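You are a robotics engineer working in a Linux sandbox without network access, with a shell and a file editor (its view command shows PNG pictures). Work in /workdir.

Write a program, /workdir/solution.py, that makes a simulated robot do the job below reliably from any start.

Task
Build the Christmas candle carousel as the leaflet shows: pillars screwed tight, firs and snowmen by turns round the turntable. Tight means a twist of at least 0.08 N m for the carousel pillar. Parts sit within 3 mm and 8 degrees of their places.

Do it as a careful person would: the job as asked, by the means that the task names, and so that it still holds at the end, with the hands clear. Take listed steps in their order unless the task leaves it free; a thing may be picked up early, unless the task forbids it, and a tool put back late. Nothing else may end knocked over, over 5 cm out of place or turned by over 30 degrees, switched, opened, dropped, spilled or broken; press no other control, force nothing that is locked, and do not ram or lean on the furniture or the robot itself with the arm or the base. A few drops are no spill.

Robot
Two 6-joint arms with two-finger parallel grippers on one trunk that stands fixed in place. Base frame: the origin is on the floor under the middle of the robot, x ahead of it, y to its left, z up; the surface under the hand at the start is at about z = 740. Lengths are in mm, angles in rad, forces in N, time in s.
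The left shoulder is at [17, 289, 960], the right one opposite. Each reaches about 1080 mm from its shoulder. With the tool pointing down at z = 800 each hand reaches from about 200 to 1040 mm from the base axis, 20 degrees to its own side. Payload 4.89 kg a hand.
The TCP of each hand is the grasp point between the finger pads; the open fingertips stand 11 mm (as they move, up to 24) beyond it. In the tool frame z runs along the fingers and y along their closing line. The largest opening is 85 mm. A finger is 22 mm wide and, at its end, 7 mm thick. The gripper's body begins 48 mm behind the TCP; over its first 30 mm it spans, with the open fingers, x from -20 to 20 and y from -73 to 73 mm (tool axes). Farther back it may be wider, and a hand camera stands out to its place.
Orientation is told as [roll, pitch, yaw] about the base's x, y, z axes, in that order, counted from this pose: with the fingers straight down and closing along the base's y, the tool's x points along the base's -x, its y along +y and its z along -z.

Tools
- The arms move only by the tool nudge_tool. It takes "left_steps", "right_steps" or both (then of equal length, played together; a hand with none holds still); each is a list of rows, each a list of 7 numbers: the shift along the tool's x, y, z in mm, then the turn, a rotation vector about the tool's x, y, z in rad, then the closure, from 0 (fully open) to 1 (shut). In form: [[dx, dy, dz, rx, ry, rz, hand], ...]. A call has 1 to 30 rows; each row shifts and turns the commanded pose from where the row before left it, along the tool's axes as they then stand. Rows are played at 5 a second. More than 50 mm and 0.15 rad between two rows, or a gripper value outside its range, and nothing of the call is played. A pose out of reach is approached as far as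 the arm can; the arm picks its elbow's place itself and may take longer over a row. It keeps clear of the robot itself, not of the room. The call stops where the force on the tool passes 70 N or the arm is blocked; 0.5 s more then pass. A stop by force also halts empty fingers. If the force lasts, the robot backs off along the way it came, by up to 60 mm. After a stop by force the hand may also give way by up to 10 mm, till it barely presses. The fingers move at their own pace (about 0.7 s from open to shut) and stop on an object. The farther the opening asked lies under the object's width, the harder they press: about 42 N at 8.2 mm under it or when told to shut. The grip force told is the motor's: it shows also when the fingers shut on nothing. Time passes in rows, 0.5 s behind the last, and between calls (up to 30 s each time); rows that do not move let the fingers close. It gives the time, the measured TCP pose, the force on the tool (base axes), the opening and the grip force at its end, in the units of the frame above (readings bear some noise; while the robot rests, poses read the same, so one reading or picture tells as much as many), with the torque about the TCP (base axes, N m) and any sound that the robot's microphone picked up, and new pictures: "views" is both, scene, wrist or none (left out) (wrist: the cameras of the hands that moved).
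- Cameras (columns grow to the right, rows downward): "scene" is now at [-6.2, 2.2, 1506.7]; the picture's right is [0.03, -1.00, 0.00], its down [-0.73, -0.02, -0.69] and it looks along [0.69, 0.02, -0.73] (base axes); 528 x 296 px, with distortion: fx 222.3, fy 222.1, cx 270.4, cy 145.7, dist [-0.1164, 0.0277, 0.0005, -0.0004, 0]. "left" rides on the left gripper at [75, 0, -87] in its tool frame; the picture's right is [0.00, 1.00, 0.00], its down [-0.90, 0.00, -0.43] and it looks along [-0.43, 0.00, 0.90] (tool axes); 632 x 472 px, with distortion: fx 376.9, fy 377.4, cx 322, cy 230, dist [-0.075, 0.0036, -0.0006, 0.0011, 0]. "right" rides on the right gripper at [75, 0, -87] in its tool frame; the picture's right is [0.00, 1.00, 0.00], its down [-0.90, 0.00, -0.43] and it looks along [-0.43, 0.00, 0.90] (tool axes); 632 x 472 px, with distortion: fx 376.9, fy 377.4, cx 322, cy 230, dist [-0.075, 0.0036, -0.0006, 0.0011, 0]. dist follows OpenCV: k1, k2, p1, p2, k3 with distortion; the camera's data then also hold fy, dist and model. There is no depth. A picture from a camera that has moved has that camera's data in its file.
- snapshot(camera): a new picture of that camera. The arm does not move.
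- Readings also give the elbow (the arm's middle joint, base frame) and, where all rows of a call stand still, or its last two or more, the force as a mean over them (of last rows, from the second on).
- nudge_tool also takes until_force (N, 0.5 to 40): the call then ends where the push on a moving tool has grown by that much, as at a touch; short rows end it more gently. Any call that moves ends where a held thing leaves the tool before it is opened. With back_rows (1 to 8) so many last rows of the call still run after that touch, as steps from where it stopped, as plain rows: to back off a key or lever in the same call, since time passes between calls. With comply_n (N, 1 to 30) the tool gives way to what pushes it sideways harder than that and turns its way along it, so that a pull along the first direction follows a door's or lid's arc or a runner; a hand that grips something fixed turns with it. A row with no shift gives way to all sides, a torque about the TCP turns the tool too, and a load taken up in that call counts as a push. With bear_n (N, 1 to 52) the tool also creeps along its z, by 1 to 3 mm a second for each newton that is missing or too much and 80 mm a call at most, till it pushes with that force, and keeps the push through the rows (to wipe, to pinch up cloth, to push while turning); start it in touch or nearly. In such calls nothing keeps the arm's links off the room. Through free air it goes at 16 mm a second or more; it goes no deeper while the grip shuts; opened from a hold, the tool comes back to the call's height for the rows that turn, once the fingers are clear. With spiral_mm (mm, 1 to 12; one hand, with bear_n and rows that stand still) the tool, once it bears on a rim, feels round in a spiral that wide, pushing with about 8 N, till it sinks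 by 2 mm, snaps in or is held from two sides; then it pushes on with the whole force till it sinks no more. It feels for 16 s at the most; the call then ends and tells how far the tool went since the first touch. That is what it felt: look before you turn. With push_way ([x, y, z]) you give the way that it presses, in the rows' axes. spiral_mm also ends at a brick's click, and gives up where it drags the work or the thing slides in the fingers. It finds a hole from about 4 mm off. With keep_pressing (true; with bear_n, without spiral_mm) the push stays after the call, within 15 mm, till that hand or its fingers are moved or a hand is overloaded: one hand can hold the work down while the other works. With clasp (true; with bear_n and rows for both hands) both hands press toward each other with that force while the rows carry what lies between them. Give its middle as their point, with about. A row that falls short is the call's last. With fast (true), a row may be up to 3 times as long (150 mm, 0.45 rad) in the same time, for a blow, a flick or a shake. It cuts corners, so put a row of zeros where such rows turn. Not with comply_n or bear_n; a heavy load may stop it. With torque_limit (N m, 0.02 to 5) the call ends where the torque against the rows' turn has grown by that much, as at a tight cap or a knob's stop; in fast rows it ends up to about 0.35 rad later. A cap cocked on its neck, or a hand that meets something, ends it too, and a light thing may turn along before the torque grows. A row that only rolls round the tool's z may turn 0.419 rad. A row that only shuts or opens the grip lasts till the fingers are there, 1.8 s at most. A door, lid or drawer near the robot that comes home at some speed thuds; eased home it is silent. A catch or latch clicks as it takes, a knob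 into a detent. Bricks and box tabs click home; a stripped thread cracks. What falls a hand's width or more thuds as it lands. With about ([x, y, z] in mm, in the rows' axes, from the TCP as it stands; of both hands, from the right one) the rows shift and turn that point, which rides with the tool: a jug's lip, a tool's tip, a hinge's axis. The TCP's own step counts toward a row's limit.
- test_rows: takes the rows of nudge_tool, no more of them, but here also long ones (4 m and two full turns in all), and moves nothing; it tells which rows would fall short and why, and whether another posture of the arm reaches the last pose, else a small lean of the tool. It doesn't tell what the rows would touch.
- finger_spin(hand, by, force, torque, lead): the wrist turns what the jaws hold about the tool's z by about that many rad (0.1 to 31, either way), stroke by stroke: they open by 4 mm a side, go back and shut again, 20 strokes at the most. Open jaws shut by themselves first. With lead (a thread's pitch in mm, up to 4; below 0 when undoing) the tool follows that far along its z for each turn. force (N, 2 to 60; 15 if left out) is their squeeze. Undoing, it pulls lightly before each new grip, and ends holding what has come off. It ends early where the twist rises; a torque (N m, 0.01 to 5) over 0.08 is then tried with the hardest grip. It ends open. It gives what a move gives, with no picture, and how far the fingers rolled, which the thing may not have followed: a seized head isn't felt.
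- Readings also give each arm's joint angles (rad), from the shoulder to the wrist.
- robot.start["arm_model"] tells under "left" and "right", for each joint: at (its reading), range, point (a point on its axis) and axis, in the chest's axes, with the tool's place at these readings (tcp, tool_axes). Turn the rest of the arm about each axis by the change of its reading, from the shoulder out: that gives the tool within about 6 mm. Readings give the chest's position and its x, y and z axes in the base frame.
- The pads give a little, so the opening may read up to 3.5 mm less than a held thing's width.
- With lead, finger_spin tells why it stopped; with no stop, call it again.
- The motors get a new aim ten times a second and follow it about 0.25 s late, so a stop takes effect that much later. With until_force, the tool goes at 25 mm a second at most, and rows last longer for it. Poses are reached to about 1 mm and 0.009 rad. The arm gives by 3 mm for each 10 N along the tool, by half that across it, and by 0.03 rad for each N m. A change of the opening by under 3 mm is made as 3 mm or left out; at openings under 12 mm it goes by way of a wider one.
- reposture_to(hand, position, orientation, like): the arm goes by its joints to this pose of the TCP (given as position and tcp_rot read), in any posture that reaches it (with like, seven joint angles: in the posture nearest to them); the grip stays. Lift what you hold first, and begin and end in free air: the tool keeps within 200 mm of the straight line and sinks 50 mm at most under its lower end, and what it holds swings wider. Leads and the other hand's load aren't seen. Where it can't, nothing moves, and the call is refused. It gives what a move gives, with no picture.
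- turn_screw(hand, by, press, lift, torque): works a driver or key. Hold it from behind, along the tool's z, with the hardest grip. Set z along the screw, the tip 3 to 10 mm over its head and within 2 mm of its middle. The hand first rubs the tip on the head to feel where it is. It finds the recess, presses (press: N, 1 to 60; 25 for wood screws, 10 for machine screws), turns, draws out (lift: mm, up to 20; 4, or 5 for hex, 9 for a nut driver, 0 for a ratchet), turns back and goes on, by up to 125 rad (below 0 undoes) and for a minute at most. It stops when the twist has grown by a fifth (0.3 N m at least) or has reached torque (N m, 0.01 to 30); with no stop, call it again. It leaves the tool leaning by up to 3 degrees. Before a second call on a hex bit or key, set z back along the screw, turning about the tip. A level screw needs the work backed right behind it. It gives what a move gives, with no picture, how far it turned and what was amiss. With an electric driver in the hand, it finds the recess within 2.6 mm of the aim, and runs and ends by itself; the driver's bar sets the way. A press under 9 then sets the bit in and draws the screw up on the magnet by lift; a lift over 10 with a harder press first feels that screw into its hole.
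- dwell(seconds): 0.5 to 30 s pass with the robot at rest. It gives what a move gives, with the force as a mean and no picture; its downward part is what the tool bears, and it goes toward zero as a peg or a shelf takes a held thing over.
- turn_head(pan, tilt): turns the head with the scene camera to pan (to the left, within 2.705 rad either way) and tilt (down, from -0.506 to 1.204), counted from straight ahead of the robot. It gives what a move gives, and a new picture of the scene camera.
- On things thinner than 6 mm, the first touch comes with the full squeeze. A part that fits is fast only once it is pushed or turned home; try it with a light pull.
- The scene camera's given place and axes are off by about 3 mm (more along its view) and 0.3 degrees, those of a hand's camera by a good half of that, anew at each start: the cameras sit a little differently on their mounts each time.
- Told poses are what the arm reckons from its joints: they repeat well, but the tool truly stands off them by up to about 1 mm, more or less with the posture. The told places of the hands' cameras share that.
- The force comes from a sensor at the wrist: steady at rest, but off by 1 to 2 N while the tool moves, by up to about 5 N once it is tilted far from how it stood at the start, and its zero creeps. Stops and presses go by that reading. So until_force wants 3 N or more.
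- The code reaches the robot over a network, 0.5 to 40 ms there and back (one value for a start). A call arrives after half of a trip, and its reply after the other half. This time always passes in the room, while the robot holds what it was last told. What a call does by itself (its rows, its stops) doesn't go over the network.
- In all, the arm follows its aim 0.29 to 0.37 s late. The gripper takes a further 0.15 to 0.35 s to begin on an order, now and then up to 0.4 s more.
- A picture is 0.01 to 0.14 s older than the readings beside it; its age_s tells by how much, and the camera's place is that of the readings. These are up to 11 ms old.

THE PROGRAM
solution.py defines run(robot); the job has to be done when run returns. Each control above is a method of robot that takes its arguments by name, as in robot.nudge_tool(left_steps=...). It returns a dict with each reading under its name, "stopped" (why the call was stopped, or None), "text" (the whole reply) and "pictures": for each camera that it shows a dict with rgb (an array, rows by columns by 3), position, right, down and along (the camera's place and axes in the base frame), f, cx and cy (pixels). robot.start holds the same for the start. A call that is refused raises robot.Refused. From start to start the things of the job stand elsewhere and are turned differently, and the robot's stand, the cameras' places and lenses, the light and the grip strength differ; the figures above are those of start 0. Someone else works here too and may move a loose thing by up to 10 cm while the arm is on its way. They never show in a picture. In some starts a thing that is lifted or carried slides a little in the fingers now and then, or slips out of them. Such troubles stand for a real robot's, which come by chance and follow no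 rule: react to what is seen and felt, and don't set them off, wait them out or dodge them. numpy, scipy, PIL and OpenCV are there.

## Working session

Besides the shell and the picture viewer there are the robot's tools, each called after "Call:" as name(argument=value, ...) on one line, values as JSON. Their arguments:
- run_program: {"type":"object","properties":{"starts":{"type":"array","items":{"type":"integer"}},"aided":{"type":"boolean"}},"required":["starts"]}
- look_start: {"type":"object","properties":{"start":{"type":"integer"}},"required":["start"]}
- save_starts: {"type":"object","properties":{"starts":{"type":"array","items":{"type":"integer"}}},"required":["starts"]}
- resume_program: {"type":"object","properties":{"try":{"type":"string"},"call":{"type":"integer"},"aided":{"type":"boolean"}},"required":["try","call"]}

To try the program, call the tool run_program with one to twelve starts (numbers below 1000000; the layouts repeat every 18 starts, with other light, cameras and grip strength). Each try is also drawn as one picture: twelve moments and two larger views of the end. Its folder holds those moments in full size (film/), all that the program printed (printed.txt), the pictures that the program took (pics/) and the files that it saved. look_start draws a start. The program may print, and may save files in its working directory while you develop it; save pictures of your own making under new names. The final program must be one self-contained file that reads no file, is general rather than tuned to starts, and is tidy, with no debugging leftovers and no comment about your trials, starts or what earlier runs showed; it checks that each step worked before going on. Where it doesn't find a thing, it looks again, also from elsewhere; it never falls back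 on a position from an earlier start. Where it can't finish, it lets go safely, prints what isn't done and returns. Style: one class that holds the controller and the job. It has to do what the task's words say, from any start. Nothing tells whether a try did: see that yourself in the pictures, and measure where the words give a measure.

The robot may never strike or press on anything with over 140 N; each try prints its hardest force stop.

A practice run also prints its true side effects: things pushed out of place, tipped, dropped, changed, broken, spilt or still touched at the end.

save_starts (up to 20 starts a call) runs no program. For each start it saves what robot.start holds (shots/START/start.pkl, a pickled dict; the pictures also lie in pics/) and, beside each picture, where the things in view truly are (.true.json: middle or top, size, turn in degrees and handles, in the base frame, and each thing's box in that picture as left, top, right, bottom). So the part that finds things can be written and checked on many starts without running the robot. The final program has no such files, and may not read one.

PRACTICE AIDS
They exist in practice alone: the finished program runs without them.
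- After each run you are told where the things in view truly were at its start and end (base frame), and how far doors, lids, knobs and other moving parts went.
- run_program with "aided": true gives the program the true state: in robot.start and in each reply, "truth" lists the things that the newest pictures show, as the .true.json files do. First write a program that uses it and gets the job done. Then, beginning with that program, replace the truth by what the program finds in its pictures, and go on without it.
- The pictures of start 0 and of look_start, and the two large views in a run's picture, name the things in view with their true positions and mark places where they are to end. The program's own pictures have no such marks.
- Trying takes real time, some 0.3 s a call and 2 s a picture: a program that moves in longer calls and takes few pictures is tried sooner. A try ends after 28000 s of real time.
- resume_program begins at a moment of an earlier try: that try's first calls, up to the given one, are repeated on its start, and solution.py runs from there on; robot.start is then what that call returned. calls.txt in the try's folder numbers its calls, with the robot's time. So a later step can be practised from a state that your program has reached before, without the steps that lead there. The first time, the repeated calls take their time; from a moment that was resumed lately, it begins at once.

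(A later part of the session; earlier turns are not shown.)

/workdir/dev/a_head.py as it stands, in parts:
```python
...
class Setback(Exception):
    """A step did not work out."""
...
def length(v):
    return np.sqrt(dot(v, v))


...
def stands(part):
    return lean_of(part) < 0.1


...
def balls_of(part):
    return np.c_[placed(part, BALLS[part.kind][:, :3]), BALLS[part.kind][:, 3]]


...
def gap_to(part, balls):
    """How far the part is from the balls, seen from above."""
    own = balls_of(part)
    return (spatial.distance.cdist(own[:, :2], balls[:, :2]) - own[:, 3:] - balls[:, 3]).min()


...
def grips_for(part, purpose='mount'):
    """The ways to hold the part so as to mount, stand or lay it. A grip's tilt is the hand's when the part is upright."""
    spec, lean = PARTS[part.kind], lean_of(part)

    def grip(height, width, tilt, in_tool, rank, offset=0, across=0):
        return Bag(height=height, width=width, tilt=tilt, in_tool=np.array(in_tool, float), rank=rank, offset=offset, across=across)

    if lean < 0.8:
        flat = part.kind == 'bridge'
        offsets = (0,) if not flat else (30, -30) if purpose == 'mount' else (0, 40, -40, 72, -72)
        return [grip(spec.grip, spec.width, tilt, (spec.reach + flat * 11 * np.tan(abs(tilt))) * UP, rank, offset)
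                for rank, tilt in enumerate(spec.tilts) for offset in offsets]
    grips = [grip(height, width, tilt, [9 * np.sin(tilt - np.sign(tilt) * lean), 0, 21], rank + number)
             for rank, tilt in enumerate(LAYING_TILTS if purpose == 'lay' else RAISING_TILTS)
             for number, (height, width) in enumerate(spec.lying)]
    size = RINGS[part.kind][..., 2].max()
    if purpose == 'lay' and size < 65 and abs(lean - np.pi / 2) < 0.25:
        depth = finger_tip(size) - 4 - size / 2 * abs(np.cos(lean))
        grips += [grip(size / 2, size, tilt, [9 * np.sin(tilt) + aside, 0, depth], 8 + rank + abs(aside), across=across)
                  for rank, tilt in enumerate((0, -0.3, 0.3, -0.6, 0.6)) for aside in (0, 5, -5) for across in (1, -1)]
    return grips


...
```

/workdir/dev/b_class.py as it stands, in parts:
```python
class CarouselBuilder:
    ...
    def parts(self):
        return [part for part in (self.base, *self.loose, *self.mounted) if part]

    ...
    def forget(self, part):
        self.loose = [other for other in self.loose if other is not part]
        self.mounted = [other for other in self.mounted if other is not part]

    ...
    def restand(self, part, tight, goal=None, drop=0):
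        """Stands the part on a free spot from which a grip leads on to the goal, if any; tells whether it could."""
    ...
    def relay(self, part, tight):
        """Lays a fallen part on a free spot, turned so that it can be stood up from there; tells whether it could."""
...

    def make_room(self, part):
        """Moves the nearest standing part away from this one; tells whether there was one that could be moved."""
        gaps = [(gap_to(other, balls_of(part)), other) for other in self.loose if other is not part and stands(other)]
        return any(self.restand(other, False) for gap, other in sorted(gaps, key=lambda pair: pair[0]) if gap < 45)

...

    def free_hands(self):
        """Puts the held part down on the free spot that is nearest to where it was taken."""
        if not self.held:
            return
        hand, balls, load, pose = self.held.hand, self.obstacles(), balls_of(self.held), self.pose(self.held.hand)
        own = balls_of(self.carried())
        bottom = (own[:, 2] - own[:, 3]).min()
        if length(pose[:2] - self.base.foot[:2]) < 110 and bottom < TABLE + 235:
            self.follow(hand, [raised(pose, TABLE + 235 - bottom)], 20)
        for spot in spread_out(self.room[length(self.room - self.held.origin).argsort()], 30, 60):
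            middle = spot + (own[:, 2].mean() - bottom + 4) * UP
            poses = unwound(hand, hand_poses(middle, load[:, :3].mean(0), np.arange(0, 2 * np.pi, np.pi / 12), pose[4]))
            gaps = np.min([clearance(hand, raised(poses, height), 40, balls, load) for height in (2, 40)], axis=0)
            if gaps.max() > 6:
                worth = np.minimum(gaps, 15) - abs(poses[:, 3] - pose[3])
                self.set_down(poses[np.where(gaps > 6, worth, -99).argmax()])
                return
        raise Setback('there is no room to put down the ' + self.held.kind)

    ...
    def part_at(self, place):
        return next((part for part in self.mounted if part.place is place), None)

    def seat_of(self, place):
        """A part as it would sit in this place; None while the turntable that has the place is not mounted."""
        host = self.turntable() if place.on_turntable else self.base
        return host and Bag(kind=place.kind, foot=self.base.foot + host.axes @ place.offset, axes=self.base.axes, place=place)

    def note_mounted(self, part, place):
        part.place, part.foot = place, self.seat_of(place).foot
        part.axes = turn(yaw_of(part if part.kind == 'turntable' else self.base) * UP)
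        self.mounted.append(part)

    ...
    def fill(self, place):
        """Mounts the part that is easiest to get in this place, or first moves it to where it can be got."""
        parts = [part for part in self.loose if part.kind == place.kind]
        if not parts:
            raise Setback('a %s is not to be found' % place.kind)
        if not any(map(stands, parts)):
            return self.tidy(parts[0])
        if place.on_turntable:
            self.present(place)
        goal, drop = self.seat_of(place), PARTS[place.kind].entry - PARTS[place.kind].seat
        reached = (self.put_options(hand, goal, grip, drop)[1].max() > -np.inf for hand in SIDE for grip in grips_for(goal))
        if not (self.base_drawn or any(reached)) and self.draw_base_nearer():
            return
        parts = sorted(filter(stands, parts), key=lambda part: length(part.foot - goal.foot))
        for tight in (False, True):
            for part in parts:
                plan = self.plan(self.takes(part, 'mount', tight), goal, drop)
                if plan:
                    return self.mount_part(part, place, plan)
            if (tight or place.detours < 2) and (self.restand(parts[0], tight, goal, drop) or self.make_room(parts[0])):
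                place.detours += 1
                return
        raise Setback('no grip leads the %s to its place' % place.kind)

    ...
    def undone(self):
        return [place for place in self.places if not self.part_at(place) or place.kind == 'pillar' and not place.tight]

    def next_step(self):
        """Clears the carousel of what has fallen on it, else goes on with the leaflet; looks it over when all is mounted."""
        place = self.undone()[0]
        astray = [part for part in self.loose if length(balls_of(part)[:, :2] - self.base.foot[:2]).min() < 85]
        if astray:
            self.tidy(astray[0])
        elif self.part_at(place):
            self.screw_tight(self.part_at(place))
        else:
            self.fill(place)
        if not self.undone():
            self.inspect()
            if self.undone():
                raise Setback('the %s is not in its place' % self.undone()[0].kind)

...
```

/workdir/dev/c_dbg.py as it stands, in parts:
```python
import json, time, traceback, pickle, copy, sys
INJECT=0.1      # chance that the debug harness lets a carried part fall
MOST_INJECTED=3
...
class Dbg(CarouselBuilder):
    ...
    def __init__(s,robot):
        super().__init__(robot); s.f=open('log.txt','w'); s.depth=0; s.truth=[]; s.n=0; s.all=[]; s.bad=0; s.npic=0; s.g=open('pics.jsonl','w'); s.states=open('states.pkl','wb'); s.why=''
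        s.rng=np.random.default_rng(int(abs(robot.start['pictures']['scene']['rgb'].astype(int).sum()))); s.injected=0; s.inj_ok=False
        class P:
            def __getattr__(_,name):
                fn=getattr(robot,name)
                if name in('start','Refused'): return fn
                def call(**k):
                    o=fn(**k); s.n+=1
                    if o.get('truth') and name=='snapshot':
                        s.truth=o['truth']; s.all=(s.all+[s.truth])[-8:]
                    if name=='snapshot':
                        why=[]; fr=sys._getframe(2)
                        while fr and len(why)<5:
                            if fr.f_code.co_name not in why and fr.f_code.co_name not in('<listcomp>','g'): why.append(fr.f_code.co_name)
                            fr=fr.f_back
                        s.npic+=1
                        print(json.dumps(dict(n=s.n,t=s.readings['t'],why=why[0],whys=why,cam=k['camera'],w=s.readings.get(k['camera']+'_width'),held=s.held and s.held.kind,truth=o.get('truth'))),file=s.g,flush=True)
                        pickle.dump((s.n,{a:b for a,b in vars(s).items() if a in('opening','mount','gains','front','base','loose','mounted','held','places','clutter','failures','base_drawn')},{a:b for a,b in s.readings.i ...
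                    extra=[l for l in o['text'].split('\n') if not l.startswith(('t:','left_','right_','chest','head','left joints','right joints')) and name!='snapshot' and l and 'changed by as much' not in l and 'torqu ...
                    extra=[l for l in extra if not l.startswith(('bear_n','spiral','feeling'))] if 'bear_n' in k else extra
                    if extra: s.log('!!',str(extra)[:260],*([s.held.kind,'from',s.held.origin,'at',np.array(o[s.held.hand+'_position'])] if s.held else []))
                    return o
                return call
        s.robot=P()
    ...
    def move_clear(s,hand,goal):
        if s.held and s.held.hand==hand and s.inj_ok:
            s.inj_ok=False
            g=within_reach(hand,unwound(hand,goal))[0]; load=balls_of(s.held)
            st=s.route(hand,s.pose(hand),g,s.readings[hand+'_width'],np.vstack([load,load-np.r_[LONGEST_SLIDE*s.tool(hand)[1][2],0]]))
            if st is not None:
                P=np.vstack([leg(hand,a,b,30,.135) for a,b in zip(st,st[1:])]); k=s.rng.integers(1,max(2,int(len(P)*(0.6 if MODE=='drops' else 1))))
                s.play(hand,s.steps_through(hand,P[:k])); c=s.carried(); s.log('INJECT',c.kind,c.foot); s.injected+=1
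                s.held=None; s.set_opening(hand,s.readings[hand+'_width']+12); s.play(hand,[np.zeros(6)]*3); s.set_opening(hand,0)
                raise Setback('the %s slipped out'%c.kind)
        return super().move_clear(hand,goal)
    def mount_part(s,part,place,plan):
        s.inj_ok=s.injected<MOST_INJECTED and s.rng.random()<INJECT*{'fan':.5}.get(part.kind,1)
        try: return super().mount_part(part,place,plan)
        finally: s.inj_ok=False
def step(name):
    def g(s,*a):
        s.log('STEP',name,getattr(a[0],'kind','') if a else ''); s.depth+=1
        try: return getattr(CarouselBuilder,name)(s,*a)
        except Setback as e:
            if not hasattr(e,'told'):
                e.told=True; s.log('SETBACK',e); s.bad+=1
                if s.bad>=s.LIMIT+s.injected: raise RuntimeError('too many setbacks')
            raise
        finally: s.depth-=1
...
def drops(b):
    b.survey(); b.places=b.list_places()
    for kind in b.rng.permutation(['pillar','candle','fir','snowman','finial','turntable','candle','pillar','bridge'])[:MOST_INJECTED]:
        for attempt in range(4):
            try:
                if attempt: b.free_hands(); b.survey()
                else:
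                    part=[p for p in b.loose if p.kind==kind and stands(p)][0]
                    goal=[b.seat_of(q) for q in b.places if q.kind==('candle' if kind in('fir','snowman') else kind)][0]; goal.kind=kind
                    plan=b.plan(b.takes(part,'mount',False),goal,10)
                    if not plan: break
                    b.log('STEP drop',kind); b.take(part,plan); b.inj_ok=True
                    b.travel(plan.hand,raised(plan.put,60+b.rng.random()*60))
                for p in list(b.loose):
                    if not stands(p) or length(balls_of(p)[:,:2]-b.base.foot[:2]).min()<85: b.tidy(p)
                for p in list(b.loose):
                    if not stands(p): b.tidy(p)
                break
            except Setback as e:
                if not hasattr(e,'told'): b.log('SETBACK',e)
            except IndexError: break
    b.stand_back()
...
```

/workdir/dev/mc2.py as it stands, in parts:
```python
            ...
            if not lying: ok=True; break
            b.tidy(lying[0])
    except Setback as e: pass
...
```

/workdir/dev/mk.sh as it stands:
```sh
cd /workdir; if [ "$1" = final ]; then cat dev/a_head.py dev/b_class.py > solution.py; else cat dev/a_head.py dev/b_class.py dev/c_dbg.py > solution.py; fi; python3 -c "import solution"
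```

View /workdir/dev/o.png

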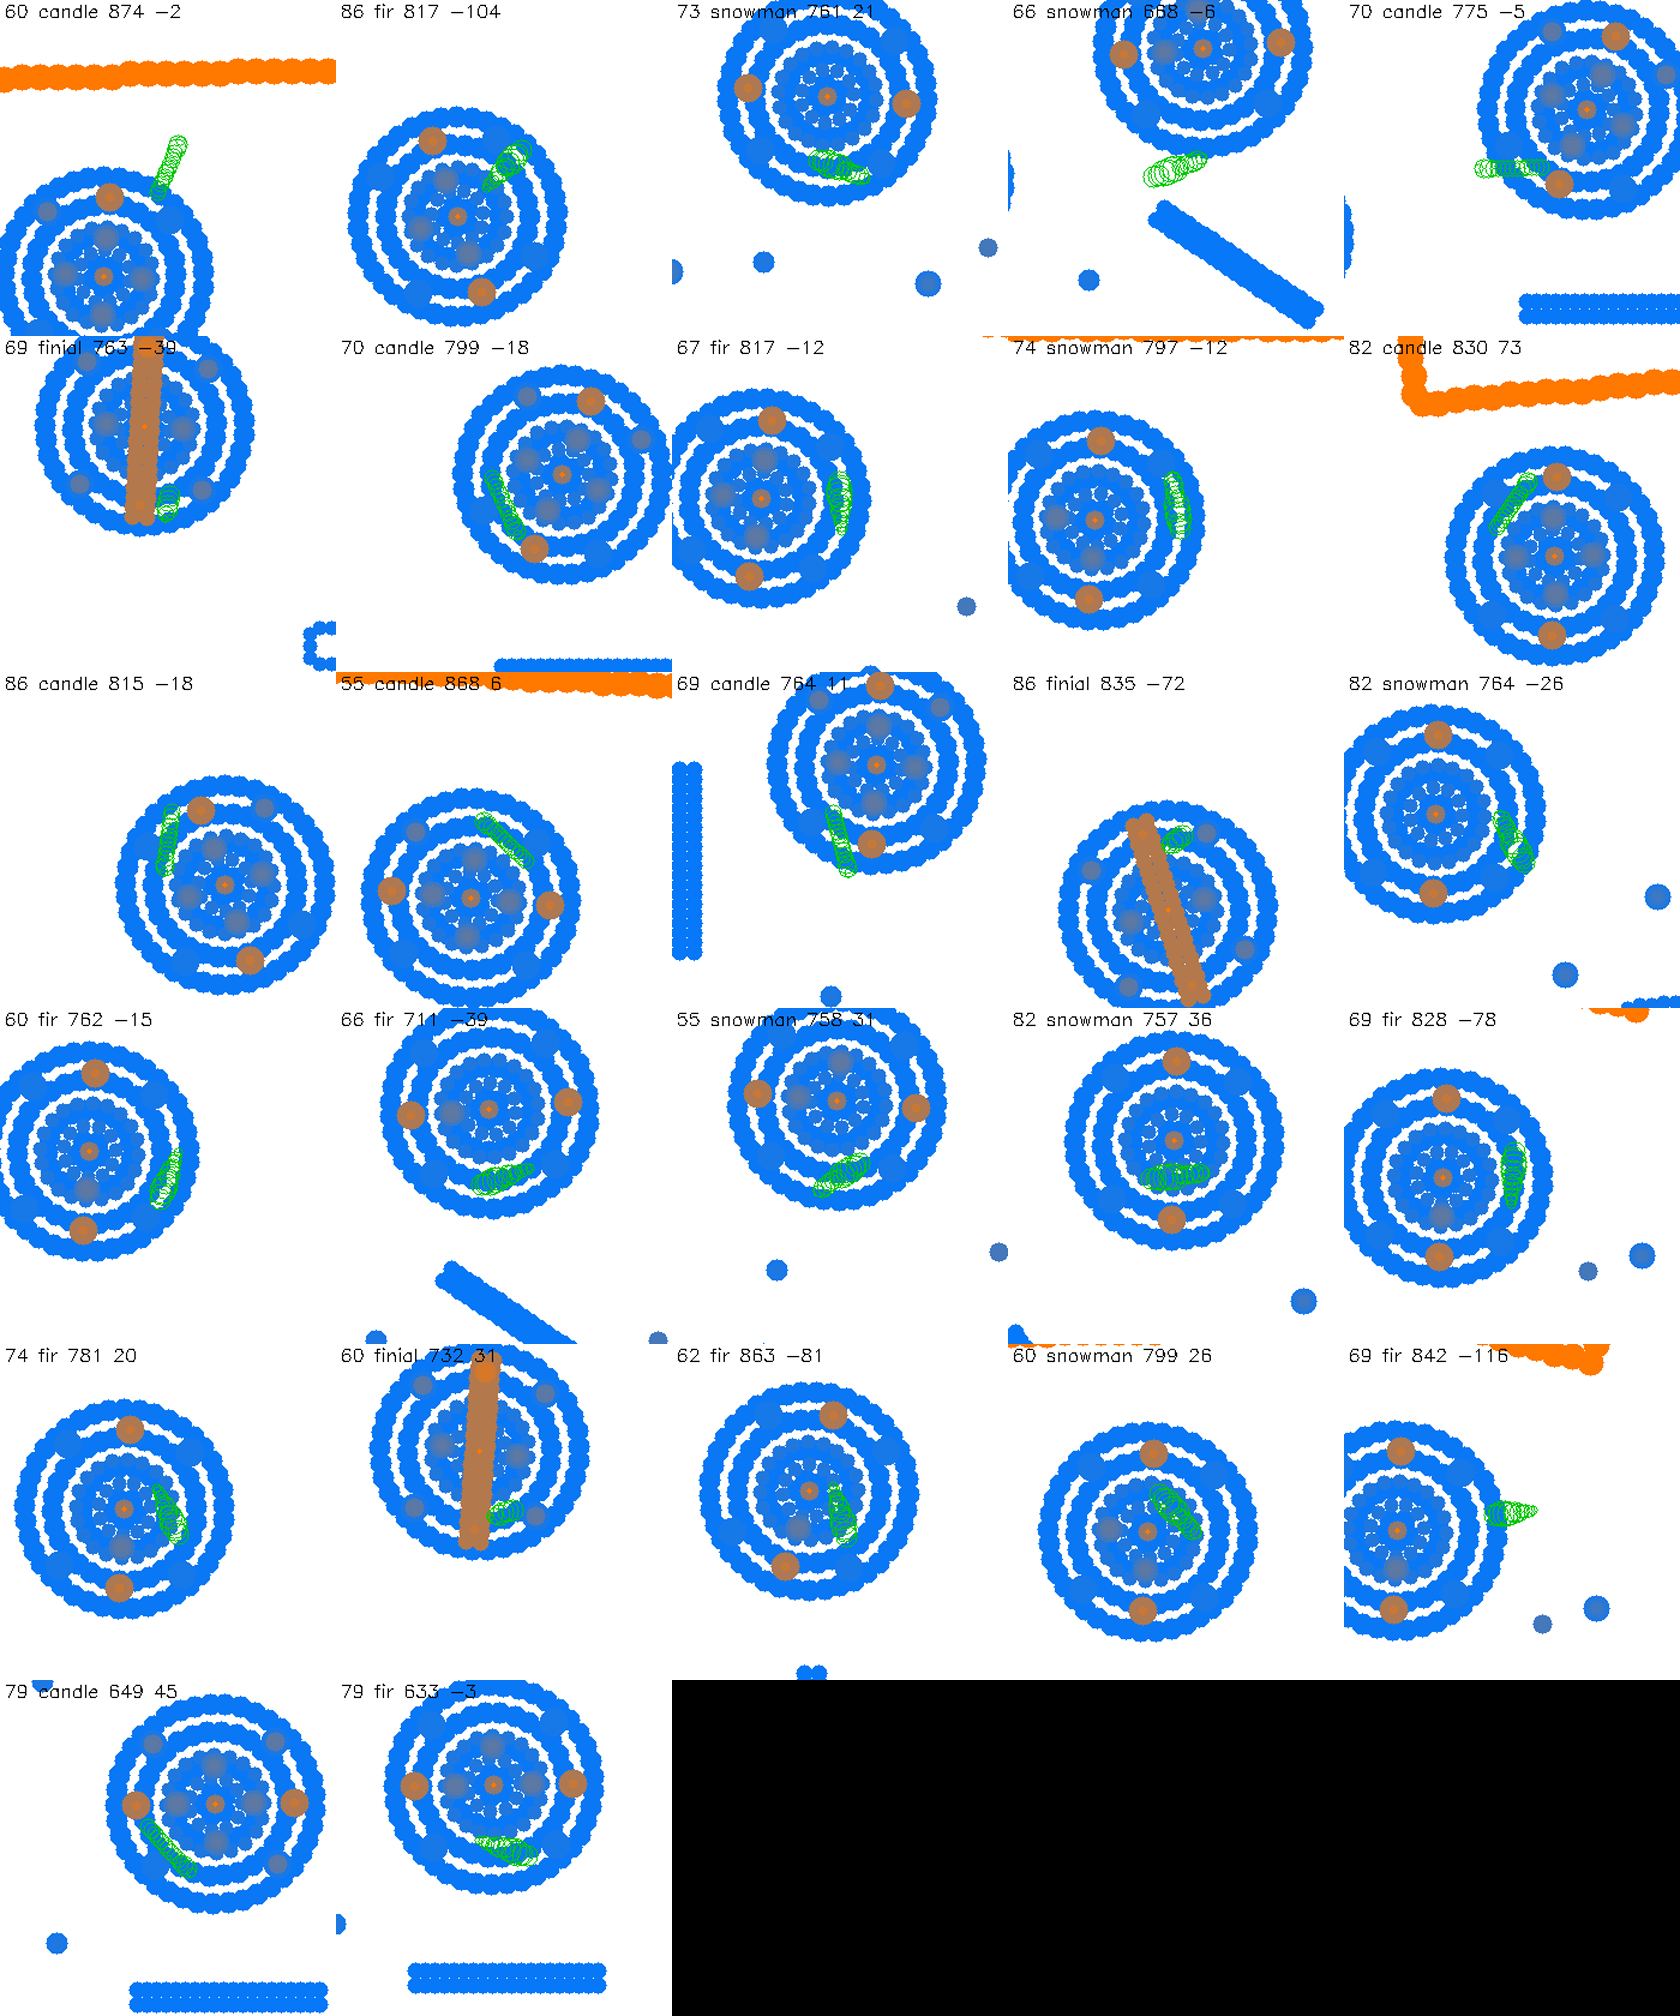

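```bash
cd /workdir && python3 - <<'E'
b=open('dev/b_class.py').read()
i=b.index("    def make_room(self"); j=b.index("    def free_hands(self")
new='''    def make_room(self, part, tight):
        """Moves the nearest standing part away from this one, in a tight spot even a mounted one; tells whether it could."""
        movable = self.loose + [other for other in self.mounted if tight and other.kind in ('candle', 'fir', 'snowman')]
        gaps = [(gap_to(other, balls_of(part)), other) for other in movable if other is not part and stands(other)]
        return any(self.restand(other, False) for gap, other in sorted(gaps, key=lambda pair: pair[0]) if gap < 45)

    def tidy(self, parts):
        """Stands up one of these parts that have fallen, or takes it off the carousel."""
        for part, place in product(parts, self.undone()):
            if place.kind == part.kind and self.seat_of(place) and not self.part_at(place):
                if stands(part) and length(self.seat_of(place).foot - part.foot) < 3:
                    self.forget(part)
                    return self.note_mounted(part, place)
        for tight in (False, True):
            if any(self.restand(part, tight) or not stands(part) and self.relay(part, tight) for part in parts):
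                return
            if any(self.make_room(part, tight) for part in parts):
                return
        raise Setback('no grip picks up the fallen ' + parts[0].kind)

'''
b=b[:i]+new+b[j:]
b=b.replace("return self.tidy(parts[0])","return self.tidy(parts)").replace("self.tidy(astray[0])","self.tidy(astray)").replace("or self.make_room(parts[0])):","or self.make_room(parts[0], False)):")
open('dev/b_class.py','w').write(b)
a=open('dev/a_head.py').read()
a=a.replace("abs(lean - np.pi / 2) < 0.25:","abs(lean - np.pi / 2) < 0.4:")
open('dev/a_head.py','w').write(a)
c=open('dev/c_dbg.py').read()
c=c.replace("INJECT=0.1 ","INJECT={'bridge':1,'fan':1,'finial':.3} ").replace("s.inj_ok=s.injected<MOST_INJECTED and s.rng.random()<INJECT*{'fan':.5}.get(part.kind,1)","s.inj_ok=s.injected<MOST_INJECTED and part.kind not in s.kinds and s.rng.random()<INJECT.get(part.kind,0)")
c=c.replace("s.injected=0;","s.injected=0; s.kinds=[];").replace("s.injected+=1","s.injected+=1; s.kinds.append(c.kind)")
c=c.replace("b.tidy(p)","b.tidy([p])").replace("getattr(a[0],'kind','') if a else ''","getattr(a[0][0] if isinstance(a[0],list) else a[0],'kind','') if a else ''")
open('dev/c_dbg.py','w').write(c)
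E
sed -i 's/b.tidy(lying\[0\])/b.tidy(lying)/' dev/mc.py dev/mc2.py; sh dev/mk.sh; grep -n "^INJECT" solution.py
```

```text
1666:INJECT={'bridge':1,'fan':1,'finial':.3}      # chance that the debug harness lets a carried part fall
```

Call:
run_program(starts=[93,94,95,98,99,100,102,103,105,107], aided=true)

```text
start 93: the program ran to its end; ended at 1022 s after 515 calls; force stops 0; side effects: none; picture: runs/021_start93/film.png
truly, at the start (base frame, mm): carousel base middle [689.0, 115.0, 755.0], turned 7.0 degrees; finial middle [627.0, -112.0, 754.0], turned 165.0 degrees; finial middle [858.0, 247.0, 754.0], turned 145.0 degrees; carousel turntable middle [768.0, -133.0, 835.0], turned -171.0 degrees; wooden fir middle [838.0, 71.0, 768.0], turned -119.0 degrees; wooden snowman middle [804.0, -51.0, 767.0], turned 78.0 degrees; wooden fir middle [659.0, -246.0, 768.0], turned 38.0 degrees; wooden snowman middle [509.0, 51.0, 767.0], turned -163.0 degrees; carousel bridge middle [492.0, -117.0, 746.0], turned 88.0 degrees; fan wheel middle [652.0, 332.0, 760.0], turned -98.0 degrees; short candle middle [608.0, -18.0, 771.0], turned 177.0 degrees; short candle middle [601.0, -60.0, 771.0], turned -121.0 degrees; short candle middle [676.0, -82.0, 771.0], turned 109.0 degrees; short candle middle [619.0, -292.0, 771.0], turned -109.0 degrees; carousel pillar middle [859.0, 178.0, 814.0], turned -84.0 degrees; carousel pillar middle [796.0, 275.0, 814.0], turned -114.0 degrees
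truly, at the end (base frame, mm): carousel base middle [687.0, 113.0, 755.0], turned 5.0 degrees; finial middle [621.0, 107.0, 910.0], turned -157.0 degrees; finial middle [753.0, 119.0, 910.0], turned 153.0 degrees; carousel turntable middle [687.0, 113.0, 856.0], turned -176.0 degrees; wooden fir middle [685.0, 145.0, 794.0], turned -142.0 degrees; wooden snowman middle [719.0, 115.0, 793.0], turned -119.0 degrees; wooden fir middle [689.0, 81.0, 794.0], turned 105.0 degrees; wooden snowman middle [655.0, 110.0, 793.0], turned 159.0 degrees; carousel bridge middle [686.0, 113.0, 889.0], turned 5.0 degrees; fan wheel middle [687.0, 113.0, 951.0], turned -120.0 degrees; short candle middle [742.0, 67.0, 789.0], turned -115.0 degrees; short candle middle [640.0, 57.0, 789.0], turned -76.0 degrees; short candle middle [733.0, 168.0, 789.0], turned 27.0 degrees; short candle middle [632.0, 159.0, 789.0], turned -169.0 degrees; carousel pillar middle [752.0, 119.0, 833.0], turned -92.0 degrees; carousel pillar middle [621.0, 107.0, 833.0], turned -128.0 degrees
Setback: the bridge slipped out
Setback: the fan slipped out
The carousel is built.

start 94: the program ran to its end; ended at 2101 s after 1081 calls; force stops 0; side effects: none; picture: runs/021_start94/film.png
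truly, at the start (base frame, mm): carousel base middle [713.0, 71.0, 755.0], turned -92.0 degrees; finial middle [817.0, 379.0, 754.0], turned 46.0 degrees; finial middle [830.0, 227.0, 754.0], turned -148.0 degrees; carousel turntable middle [835.0, -167.0, 835.0], turned 176.0 degrees; wooden fir middle [802.0, -79.0, 768.0], turned -152.0 degrees; wooden snowman middle [850.0, -48.0, 767.0], turned 59.0 degrees; wooden fir middle [714.0, -327.0, 768.0], turned -7.0 degrees; wooden snowman middle [498.0, -340.0, 767.0], turned -155.0 degrees; carousel bridge middle [532.0, 68.0, 746.0], turned 60.0 degrees; fan wheel middle [643.0, 335.0, 760.0], turned -109.0 degrees; short candle middle [725.0, -126.0, 771.0], turned 86.0 degrees; short candle middle [497.0, -147.0, 771.0], turned 132.0 degrees; short candle middle [609.0, -269.0, 771.0], turned -70.0 degrees; short candle middle [621.0, -359.0, 771.0], turned -128.0 degrees; carousel pillar middle [859.0, 99.0, 814.0], turned -60.0 degrees; carousel pillar middle [842.0, 165.0, 814.0], turned -89.0 degrees
truly, at the end (base frame, mm): carousel base middle [714.0, 72.0, 755.0], turned -96.0 degrees; finial middle [707.0, 7.0, 910.0], turned -59.0 degrees; finial middle [721.0, 138.0, 910.0], turned 121.0 degrees; carousel turntable middle [714.0, 72.0, 856.0], turned 82.0 degrees; wooden fir middle [746.0, 68.0, 794.0], turned 12.0 degrees; wooden snowman middle [709.0, 41.0, 793.0], turned 133.0 degrees; wooden fir middle [682.0, 77.0, 794.0], turned -6.0 degrees; wooden snowman middle [718.0, 104.0, 793.0], turned 153.0 degrees; carousel bridge middle [714.0, 72.0, 889.0], turned 84.0 degrees; fan wheel middle [588.0, 282.0, 760.0], turned -156.0 degrees; short candle middle [770.0, 117.0, 789.0], turned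 -41.0 degrees; short candle middle [759.0, 16.0, 789.0], turned -99.0 degrees; short candle middle [668.0, 128.0, 789.0], turned -40.0 degrees; short candle middle [658.0, 27.0, 789.0], turned -97.0 degrees; carousel pillar middle [707.0, 7.0, 833.0], turned -69.0 degrees; carousel pillar middle [721.0, 138.0, 833.0], turned -93.0 degrees
Setback: the bridge slipped out
Setback: the fan slipped out
Setback: a fan is not to be found
Setback: a fan is not to be found
Setback: a fan is not to be found
Setback: a fan is not to be found
Setback: a fan is not to be found
Setback: a fan is not to be found
Setback: a fan is not to be found
Not done: fan

start 95: the program ran to its end; ended at 1196 s after 593 calls; force stops 0; side effects: none; picture: runs/021_start95/film.png
truly, at the start (base frame, mm): carousel base middle [792.0, -11.0, 755.0], turned -89.0 degrees; finial middle [801.0, 118.0, 754.0], turned -178.0 degrees; finial middle [949.0, 168.0, 754.0], turned -151.0 degrees; carousel turntable middle [931.0, -189.0, 835.0], turned -130.0 degrees; wooden fir middle [765.0, -133.0, 768.0], turned -89.0 degrees; wooden snowman middle [716.0, -430.0, 767.0], turned -52.0 degrees; wooden fir middle [776.0, -401.0, 768.0], turned 59.0 degrees; wooden snowman middle [865.0, -297.0, 767.0], turned 9.0 degrees; carousel bridge middle [644.0, -17.0, 746.0], turned -78.0 degrees; fan wheel middle [770.0, 385.0, 760.0], turned 175.0 degrees; short candle middle [730.0, -291.0, 771.0], turned -150.0 degrees; short candle middle [708.0, -209.0, 771.0], turned -44.0 degrees; short candle middle [590.0, -219.0, 771.0], turned 111.0 degrees; short candle middle [786.0, -314.0, 771.0], turned -83.0 degrees; carousel pillar middle [825.0, 229.0, 814.0], turned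 -91.0 degrees; carousel pillar middle [878.0, 226.0, 814.0], turned -62.0 degrees
truly, at the end (base frame, mm): carousel base middle [790.0, -12.0, 755.0], turned -92.0 degrees; finial middle [792.0, 55.0, 910.0], turned -163.0 degrees; carousel turntable middle [791.0, -12.0, 856.0], turned 179.0 degrees; wooden fir middle [823.0, -12.0, 794.0], turned 54.0 degrees; wooden snowman middle [791.0, 20.0, 793.0], turned -121.0 degrees; wooden fir middle [759.0, -11.0, 794.0], turned 68.0 degrees; wooden snowman middle [790.0, -44.0, 793.0], turned 107.0 degrees; carousel bridge middle [791.0, -12.0, 889.0], turned 88.0 degrees; fan wheel middle [790.0, -11.0, 951.0], turned 125.0 degrees; short candle middle [839.0, -65.0, 789.0], turned 0.0 degrees; short candle middle [844.0, 38.0, 789.0], turned -164.0 degrees; short candle middle [741.0, 41.0, 789.0], turned 118.0 degrees; short candle middle [738.0, -61.0, 789.0], turned -60.0 degrees; carousel pillar middle [793.0, 54.0, 833.0], turned -99.0 degrees; carousel pillar middle [788.0, -78.0, 833.0], turned -77.0 degrees
Setback: the bridge slipped out
Setback: the finial slipped out
Setback: the fan slipped out
The carousel is built.

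start 98: the program ran to its end; ended at 1107 s after 552 calls; force stops 0; side effects: none; picture: runs/021_start98/film.png
truly, at the start (base frame, mm): carousel base middle [881.0, -52.0, 755.0], turned 162.0 degrees; finial middle [698.0, 90.0, 754.0], turned 60.0 degrees; finial middle [593.0, 48.0, 754.0], turned -117.0 degrees; carousel turntable middle [926.0, -241.0, 835.0], turned -87.0 degrees; wooden fir middle [681.0, -151.0, 768.0], turned 92.0 degrees; wooden snowman middle [599.0, -110.0, 767.0], turned 12.0 degrees; wooden fir middle [718.0, -284.0, 768.0], turned -71.0 degrees; wooden snowman middle [931.0, -379.0, 767.0], turned -27.0 degrees; carousel bridge middle [654.0, -57.0, 746.0], turned -1.0 degrees; fan wheel middle [658.0, 228.0, 760.0], turned 90.0 degrees; short candle middle [593.0, -264.0, 771.0], turned -39.0 degrees; short candle middle [659.0, -218.0, 775.0], turned 67.0 degrees; short candle middle [651.0, -298.0, 775.0], turned -96.0 degrees; short candle middle [606.0, -391.0, 771.0], turned 24.0 degrees; carousel pillar middle [792.0, 138.0, 814.0], turned -54.0 degrees; carousel pillar middle [957.0, 181.0, 814.0], turned -84.0 degrees
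truly, at the end (base frame, mm): carousel base middle [882.0, -51.0, 755.0], turned 160.0 degrees; finial middle [820.0, -28.0, 910.0], turned -170.0 degrees; carousel turntable middle [882.0, -51.0, 856.0], turned -110.0 degrees; wooden fir middle [893.0, -21.0, 794.0], turned -52.0 degrees; wooden snowman middle [912.0, -62.0, 793.0], turned 148.0 degrees; wooden fir middle [871.0, -81.0, 794.0], turned -3.0 degrees; wooden snowman middle [852.0, -40.0, 793.0], turned -53.0 degrees; carousel bridge middle [882.0, -51.0, 889.0], turned 160.0 degrees; fan wheel middle [882.0, -51.0, 951.0], turned 89.0 degrees; short candle middle [852.0, 15.0, 789.0], turned -76.0 degrees; short candle middle [947.0, -21.0, 789.0], turned 27.0 degrees; short candle middle [912.0, -116.0, 789.0], turned -22.0 degrees; short candle middle [816.0, -81.0, 789.0], turned 78.0 degrees; carousel pillar middle [820.0, -28.0, 833.0], turned -62.0 degrees; carousel pillar middle [944.0, -74.0, 833.0], turned -108.0 degrees; card holder middle [653.0, -278.0, 749.0], turned -96.0 degrees
Setback: the bridge slipped out
Setback: the fan slipped out
The carousel is built.

start 99: the program ran to its end; ended at 1727 s after 869 calls; force stops 0; side effects: none; picture: runs/021_start99/film.png
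truly, at the start (base frame, mm): carousel base middle [740.0, 14.0, 755.0], turned -93.0 degrees; finial middle [936.0, 141.0, 754.0], turned -159.0 degrees; finial middle [916.0, -10.0, 754.0], turned -81.0 degrees; carousel turntable middle [895.0, -190.0, 835.0], turned 52.0 degrees; wooden fir middle [869.0, -50.0, 768.0], turned 88.0 degrees; wooden snowman middle [674.0, -207.0, 767.0], turned -131.0 degrees; wooden fir middle [763.0, -230.0, 768.0], turned -96.0 degrees; wooden snowman middle [688.0, -298.0, 767.0], turned 120.0 degrees; carousel bridge middle [587.0, 51.0, 746.0], turned 89.0 degrees; fan wheel middle [623.0, 360.0, 760.0], turned -78.0 degrees; short candle middle [648.0, -140.0, 771.0], turned -146.0 degrees; short candle middle [702.0, -138.0, 771.0], turned -59.0 degrees; short candle middle [545.0, -198.0, 771.0], turned -70.0 degrees; short candle middle [784.0, -151.0, 771.0], turned 6.0 degrees; carousel pillar middle [814.0, 153.0, 814.0], turned -95.0 degrees; carousel pillar middle [747.0, 207.0, 814.0], turned -97.0 degrees
truly, at the end (base frame, mm): carousel base middle [743.0, 10.0, 755.0], turned -100.0 degrees; finial middle [731.0, -55.0, 910.0], turned -27.0 degrees; finial middle [754.0, 75.0, 910.0], turned -19.0 degrees; carousel turntable middle [743.0, 11.0, 856.0], turned -11.0 degrees; wooden fir middle [774.0, 5.0, 794.0], turned -120.0 degrees; wooden snowman middle [737.0, -21.0, 793.0], turned -62.0 degrees; wooden fir middle [716.0, 0.0, 785.0], turned -92.0 degrees; wooden snowman middle [749.0, 42.0, 793.0], turned 25.0 degrees; carousel bridge middle [743.0, 10.0, 889.0], turned 80.0 degrees; fan wheel middle [563.0, 131.0, 760.0], turned -5.0 degrees; short candle middle [671.0, 143.0, 771.0], turned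 -129.0 degrees; short candle middle [784.0, -49.0, 789.0], turned 69.0 degrees; short candle middle [564.0, -95.0, 771.0], turned -66.0 degrees; short candle middle [801.0, 52.0, 789.0], turned -122.0 degrees; carousel pillar middle [754.0, 76.0, 833.0], turned -108.0 degrees; carousel pillar middle [731.0, -55.0, 833.0], turned -102.0 degrees
Setback: the bridge slipped out
Setback: the finial slipped out
Setback: the fan slipped out
Setback: no grip picks up the fallen fir
Setback: no grip picks up the fallen fir
Setback: no grip picks up the fallen fir
Setback: no grip picks up the fallen fir
Setback: no grip picks up the fallen fir
Setback: no grip picks up the fallen fir
Setback: no grip picks up the fallen fir
Not done: fir, candle, candle, fan

start 100: the program ran to its end; ended at 1227 s after 650 calls; force stops 0; side effects: none; picture: runs/021_start100/film.png
truly, at the start (base frame, mm): carousel base middle [784.0, 34.0, 755.0], turned -2.0 degrees; finial middle [732.0, 225.0, 754.0], turned 135.0 degrees; finial middle [738.0, 275.0, 754.0], turned 6.0 degrees; carousel turntable middle [819.0, -237.0, 835.0], turned -40.0 degrees; wooden fir middle [651.0, -70.0, 768.0], turned -85.0 degrees; wooden snowman middle [719.0, -248.0, 767.0], turned 39.0 degrees; wooden fir middle [718.0, -149.0, 768.0], turned -84.0 degrees; wooden snowman middle [555.0, -335.0, 767.0], turned 122.0 degrees; carousel bridge middle [560.0, 133.0, 746.0], turned 36.0 degrees; fan wheel middle [557.0, 343.0, 760.0], turned 163.0 degrees; short candle middle [482.0, -58.0, 771.0], turned -165.0 degrees; short candle middle [586.0, -63.0, 771.0], turned -9.0 degrees; short candle middle [654.0, -217.0, 771.0], turned -119.0 degrees; short candle middle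 [481.0, -219.0, 771.0], turned 86.0 degrees; carousel pillar middle [790.0, 180.0, 814.0], turned -118.0 degrees; carousel pillar middle [801.0, 271.0, 814.0], turned -111.0 degrees
truly, at the end (base frame, mm): carousel base middle [790.0, 34.0, 755.0], turned -5.0 degrees; finial middle [856.0, 29.0, 910.0], turned 121.0 degrees; finial middle [724.0, 40.0, 910.0], turned -1.0 degrees; carousel turntable middle [790.0, 34.0, 856.0], turned -4.0 degrees; wooden fir middle [792.0, 66.0, 794.0], turned 155.0 degrees; wooden snowman middle [822.0, 32.0, 793.0], turned -155.0 degrees; wooden fir middle [788.0, 2.0, 794.0], turned -17.0 degrees; wooden snowman middle [758.0, 36.0, 793.0], turned 117.0 degrees; carousel bridge middle [790.0, 34.0, 889.0], turned -5.0 degrees; fan wheel middle [790.0, 34.0, 951.0], turned 108.0 degrees; short candle middle [743.0, 89.0, 789.0], turned 165.0 degrees; short candle middle [845.0, 81.0, 789.0], turned -46.0 degrees; short candle middle [837.0, -21.0, 789.0], turned -34.0 degrees; short candle middle [735.0, -13.0, 789.0], turned 139.0 degrees; carousel pillar middle [724.0, 39.0, 833.0], turned -102.0 degrees; carousel pillar middle [856.0, 29.0, 833.0], turned -143.0 degrees
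Setback: the pillar slipped out
Setback: the bridge slipped out
Setback: the fan slipped out
The carousel is built.

start 102: the program ran to its end; ended at 1092 s after 558 calls; force stops 0; side effects: none; picture: runs/021_start102/film.png
truly, at the start (base frame, mm): carousel base middle [768.0, -32.0, 755.0], turned 96.0 degrees; finial middle [574.0, 67.0, 754.0], turned 55.0 degrees; finial middle [512.0, 97.0, 754.0], turned -166.0 degrees; carousel turntable middle [781.0, -241.0, 835.0], turned 138.0 degrees; wooden fir middle [624.0, -176.0, 768.0], turned -140.0 degrees; wooden snowman middle [667.0, -434.0, 767.0], turned -110.0 degrees; wooden fir middle [660.0, -322.0, 768.0], turned 168.0 degrees; wooden snowman middle [653.0, -275.0, 767.0], turned -47.0 degrees; carousel bridge middle [589.0, -55.0, 746.0], turned -123.0 degrees; fan wheel middle [657.0, 208.0, 760.0], turned -162.0 degrees; short candle middle [576.0, -168.0, 771.0], turned 89.0 degrees; short candle middle [557.0, -283.0, 775.0], turned -96.0 degrees; short candle middle [499.0, -202.0, 771.0], turned 161.0 degrees; short candle middle [524.0, -429.0, 771.0], turned -158.0 degrees; carousel pillar middle [810.0, 104.0, 814.0], turned -114.0 degrees; carousel pillar middle [866.0, 178.0, 814.0], turned -111.0 degrees
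truly, at the end (base frame, mm): carousel base middle [768.0, -32.0, 755.0], turned 93.0 degrees; finial middle [765.0, 34.0, 910.0], turned 33.0 degrees; finial middle [772.0, -98.0, 910.0], turned -106.0 degrees; carousel turntable middle [768.0, -32.0, 856.0], turned 95.0 degrees; wooden fir middle [801.0, -30.0, 794.0], turned 55.0 degrees; wooden snowman middle [766.0, -1.0, 793.0], turned -168.0 degrees; wooden fir middle [737.0, -35.0, 794.0], turned 175.0 degrees; wooden snowman middle [771.0, -65.0, 793.0], turned 87.0 degrees; carousel bridge middle [768.0, -32.0, 889.0], turned -86.0 degrees; fan wheel middle [768.0, -33.0, 951.0], turned 147.0 degrees; short candle middle [822.0, -81.0, 789.0], turned 59.0 degrees; short candle middle [720.0, -86.0, 789.0], turned -66.0 degrees; short candle middle [816.0, 22.0, 789.0], turned 176.0 degrees; short candle middle [714.0, 15.0, 789.0], turned -166.0 degrees; carousel pillar middle [772.0, -98.0, 833.0], turned -132.0 degrees; carousel pillar middle [764.0, 34.0, 833.0], turned -126.0 degrees
Setback: the bridge slipped out
Setback: the finial slipped out
Setback: the fan slipped out
The carousel is built.

start 103: the program ran to its end; ended at 1156 s after 568 calls; force stops 0; side effects: none; picture: runs/021_start103/film.png
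truly, at the start (base frame, mm): carousel base middle [822.0, 53.0, 755.0], turned -5.0 degrees; finial middle [528.0, -16.0, 754.0], turned -15.0 degrees; finial middle [676.0, -38.0, 754.0], turned 48.0 degrees; carousel turntable middle [846.0, -209.0, 835.0], turned 77.0 degrees; wooden fir middle [597.0, -67.0, 768.0], turned -61.0 degrees; wooden snowman middle [786.0, -78.0, 767.0], turned 92.0 degrees; wooden fir middle [650.0, -243.0, 768.0], turned 180.0 degrees; wooden snowman middle [541.0, -281.0, 767.0], turned 163.0 degrees; carousel bridge middle [617.0, 86.0, 746.0], turned -132.0 degrees; fan wheel middle [641.0, 382.0, 760.0], turned 175.0 degrees; short candle middle [671.0, -165.0, 771.0], turned 87.0 degrees; short candle middle [734.0, -117.0, 771.0], turned 172.0 degrees; short candle middle [542.0, -195.0, 771.0], turned -150.0 degrees; short candle middle [684.0, -335.0, 771.0], turned 85.0 degrees; carousel pillar middle [758.0, 240.0, 814.0], turned -61.0 degrees; carousel pillar middle [875.0, 187.0, 814.0], turned -109.0 degrees
truly, at the end (base frame, mm): carousel base middle [826.0, 56.0, 755.0], turned -10.0 degrees; finial middle [761.0, 68.0, 910.0], turned 8.0 degrees; finial middle [891.0, 45.0, 910.0], turned 80.0 degrees; carousel turntable middle [826.0, 56.0, 856.0], turned 77.0 degrees; wooden fir middle [833.0, 87.0, 794.0], turned 129.0 degrees; wooden snowman middle [858.0, 49.0, 793.0], turned -119.0 degrees; wooden fir middle [819.0, 25.0, 794.0], turned -114.0 degrees; wooden snowman middle [795.0, 63.0, 793.0], turned 146.0 degrees; carousel bridge middle [826.0, 56.0, 889.0], turned 170.0 degrees; fan wheel middle [826.0, 56.0, 951.0], turned 154.0 degrees; short candle middle [867.0, -3.0, 789.0], turned 162.0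 degrees; short candle middle [885.0, 98.0, 789.0], turned 104.0 degrees; short candle middle [785.0, 115.0, 789.0], turned -179.0 degrees; short candle middle [767.0, 15.0, 789.0], turned 145.0 degrees; carousel pillar middle [761.0, 68.0, 833.0], turned -76.0 degrees; carousel pillar middle [891.0, 45.0, 833.0], turned -113.0 degrees
Setback: the bridge slipped out
Setback: the finial slipped out
Setback: the fan slipped out
The carousel is built.

start 105: the program ran to its end; ended at 1278 s after 638 calls; force stops 0; side effects: none; picture: runs/021_start105/film.png
truly, at the start (base frame, mm): carousel base middle [828.0, -21.0, 755.0], turned 180.0 degrees; finial middle [634.0, 21.0, 754.0], turned -47.0 degrees; carousel turntable middle [867.0, -249.0, 835.0], turned -6.0 degrees; wooden fir middle [819.0, -156.0, 768.0], turned -122.0 degrees; wooden snowman middle [792.0, -431.0, 767.0], turned 174.0 degrees; wooden fir middle [763.0, -185.0, 768.0], turned -145.0 degrees; wooden snowman middle [770.0, -379.0, 767.0], turned -30.0 degrees; carousel bridge middle [747.0, 141.0, 746.0], turned 0.0 degrees; fan wheel middle [677.0, 272.0, 760.0], turned 19.0 degrees; short candle middle [749.0, -140.0, 771.0], turned 113.0 degrees; short candle middle [645.0, -210.0, 775.0], turned -90.0 degrees; short candle middle [635.0, -352.0, 771.0], turned 34.0 degrees; short candle middle [697.0, -334.0, 771.0], turned -128.0 degrees; carousel pillar middle [922.0, 148.0, 814.0], turned -121.0 degrees; carousel pillar middle [863.0, 262.0, 814.0], turned -91.0 degrees; card holder middle [645.0, -230.0, 749.0], turned -90.0 degrees
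truly, at the end (base frame, mm): carousel base middle [827.0, -20.0, 755.0], turned 177.0 degrees; finial middle [893.0, -23.0, 910.0], turned -78.0 degrees; finial middle [761.0, -17.0, 910.0], turned -26.0 degrees; carousel turntable middle [827.0, -20.0, 856.0], turned -2.0 degrees; wooden fir middle [828.0, 12.0, 794.0], turned 133.0 degrees; wooden snowman middle [795.0, -19.0, 793.0], turned -175.0 degrees; wooden fir middle [826.0, -52.0, 794.0], turned -128.0 degrees; wooden snowman middle [860.0, -21.0, 793.0], turned 159.0 degrees; carousel bridge middle [827.0, -20.0, 889.0], turned 177.0 degrees; fan wheel middle [827.0, -20.0, 951.0], turned -43.0 degrees; short candle middle [881.0, 29.0, 789.0], turned 53.0 degrees; short candle middle [876.0, -73.0, 789.0], turned 0.0 degrees; short candle middle [779.0, 34.0, 789.0], turned -27.0 degrees; short candle middle [774.0, -68.0, 789.0], turned -60.0 degrees; carousel pillar middle [893.0, -23.0, 833.0], turned -138.0 degrees; carousel pillar middle [762.0, -17.0, 833.0], turned -170.0 degrees
Setback: the pillar slipped out
Setback: the bridge slipped out
Setback: the fan slipped out
The carousel is built.

start 107: the program ran to its end; ended at 1156 s after 550 calls; force stops 0; side effects: none; picture: runs/021_start107/film.png
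truly, at the start (base frame, mm): carousel base middle [870.0, 59.0, 755.0], turned -97.0 degrees; finial middle [1024.0, -42.0, 754.0], turned -127.0 degrees; finial middle [727.0, 125.0, 754.0], turned -36.0 degrees; carousel turntable middle [915.0, -140.0, 835.0], turned -90.0 degrees; wooden fir middle [814.0, -97.0, 768.0], turned 126.0 degrees; wooden snowman middle [797.0, -224.0, 767.0], turned -118.0 degrees; wooden fir middle [890.0, -234.0, 768.0], turned 149.0 degrees; wooden snowman middle [1025.0, -122.0, 767.0], turned 79.0 degrees; carousel bridge middle [648.0, 55.0, 746.0], turned -80.0 degrees; fan wheel middle [749.0, 348.0, 760.0], turned 63.0 degrees; short candle middle [751.0, -69.0, 771.0], turned 51.0 degrees; short candle middle [664.0, -77.0, 771.0], turned 161.0 degrees; short candle middle [794.0, -268.0, 771.0], turned 108.0 degrees; short candle middle [746.0, -237.0, 771.0], turned 19.0 degrees; carousel pillar middle [835.0, 198.0, 814.0], turned -110.0 degrees; carousel pillar middle [962.0, 209.0, 814.0], turned -97.0 degrees
truly, at the end (base frame, mm): carousel base middle [846.0, 55.0, 755.0], turned -105.0 degrees; finial middle [863.0, 118.0, 910.0], turned 54.0 degrees; carousel turntable middle [846.0, 55.0, 856.0], turned 165.0 degrees; wooden snowman middle [854.0, 86.0, 793.0], turned -112.0 degrees; wooden fir middle [815.0, 63.0, 794.0], turned 140.0 degrees; wooden snowman middle [837.0, 24.0, 793.0], turned 164.0 degrees; carousel bridge middle [846.0, 55.0, 889.0], turned -105.0 degrees; fan wheel middle [846.0, 54.0, 951.0], turned 36.0 degrees; short candle middle [909.0, 91.0, 789.0], turned 73.0 degrees; short candle middle [783.0, 18.0, 789.0], turned 123.0 degrees; short candle middle [809.0, 117.0, 789.0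], turned 34.0 degrees; carousel pillar middle [863.0, 118.0, 833.0], turned -117.0 degrees; carousel pillar middle [829.0, -9.0, 833.0], turned -107.0 degrees
Setback: the bridge slipped out
Setback: the fan slipped out
The carousel is built.
```

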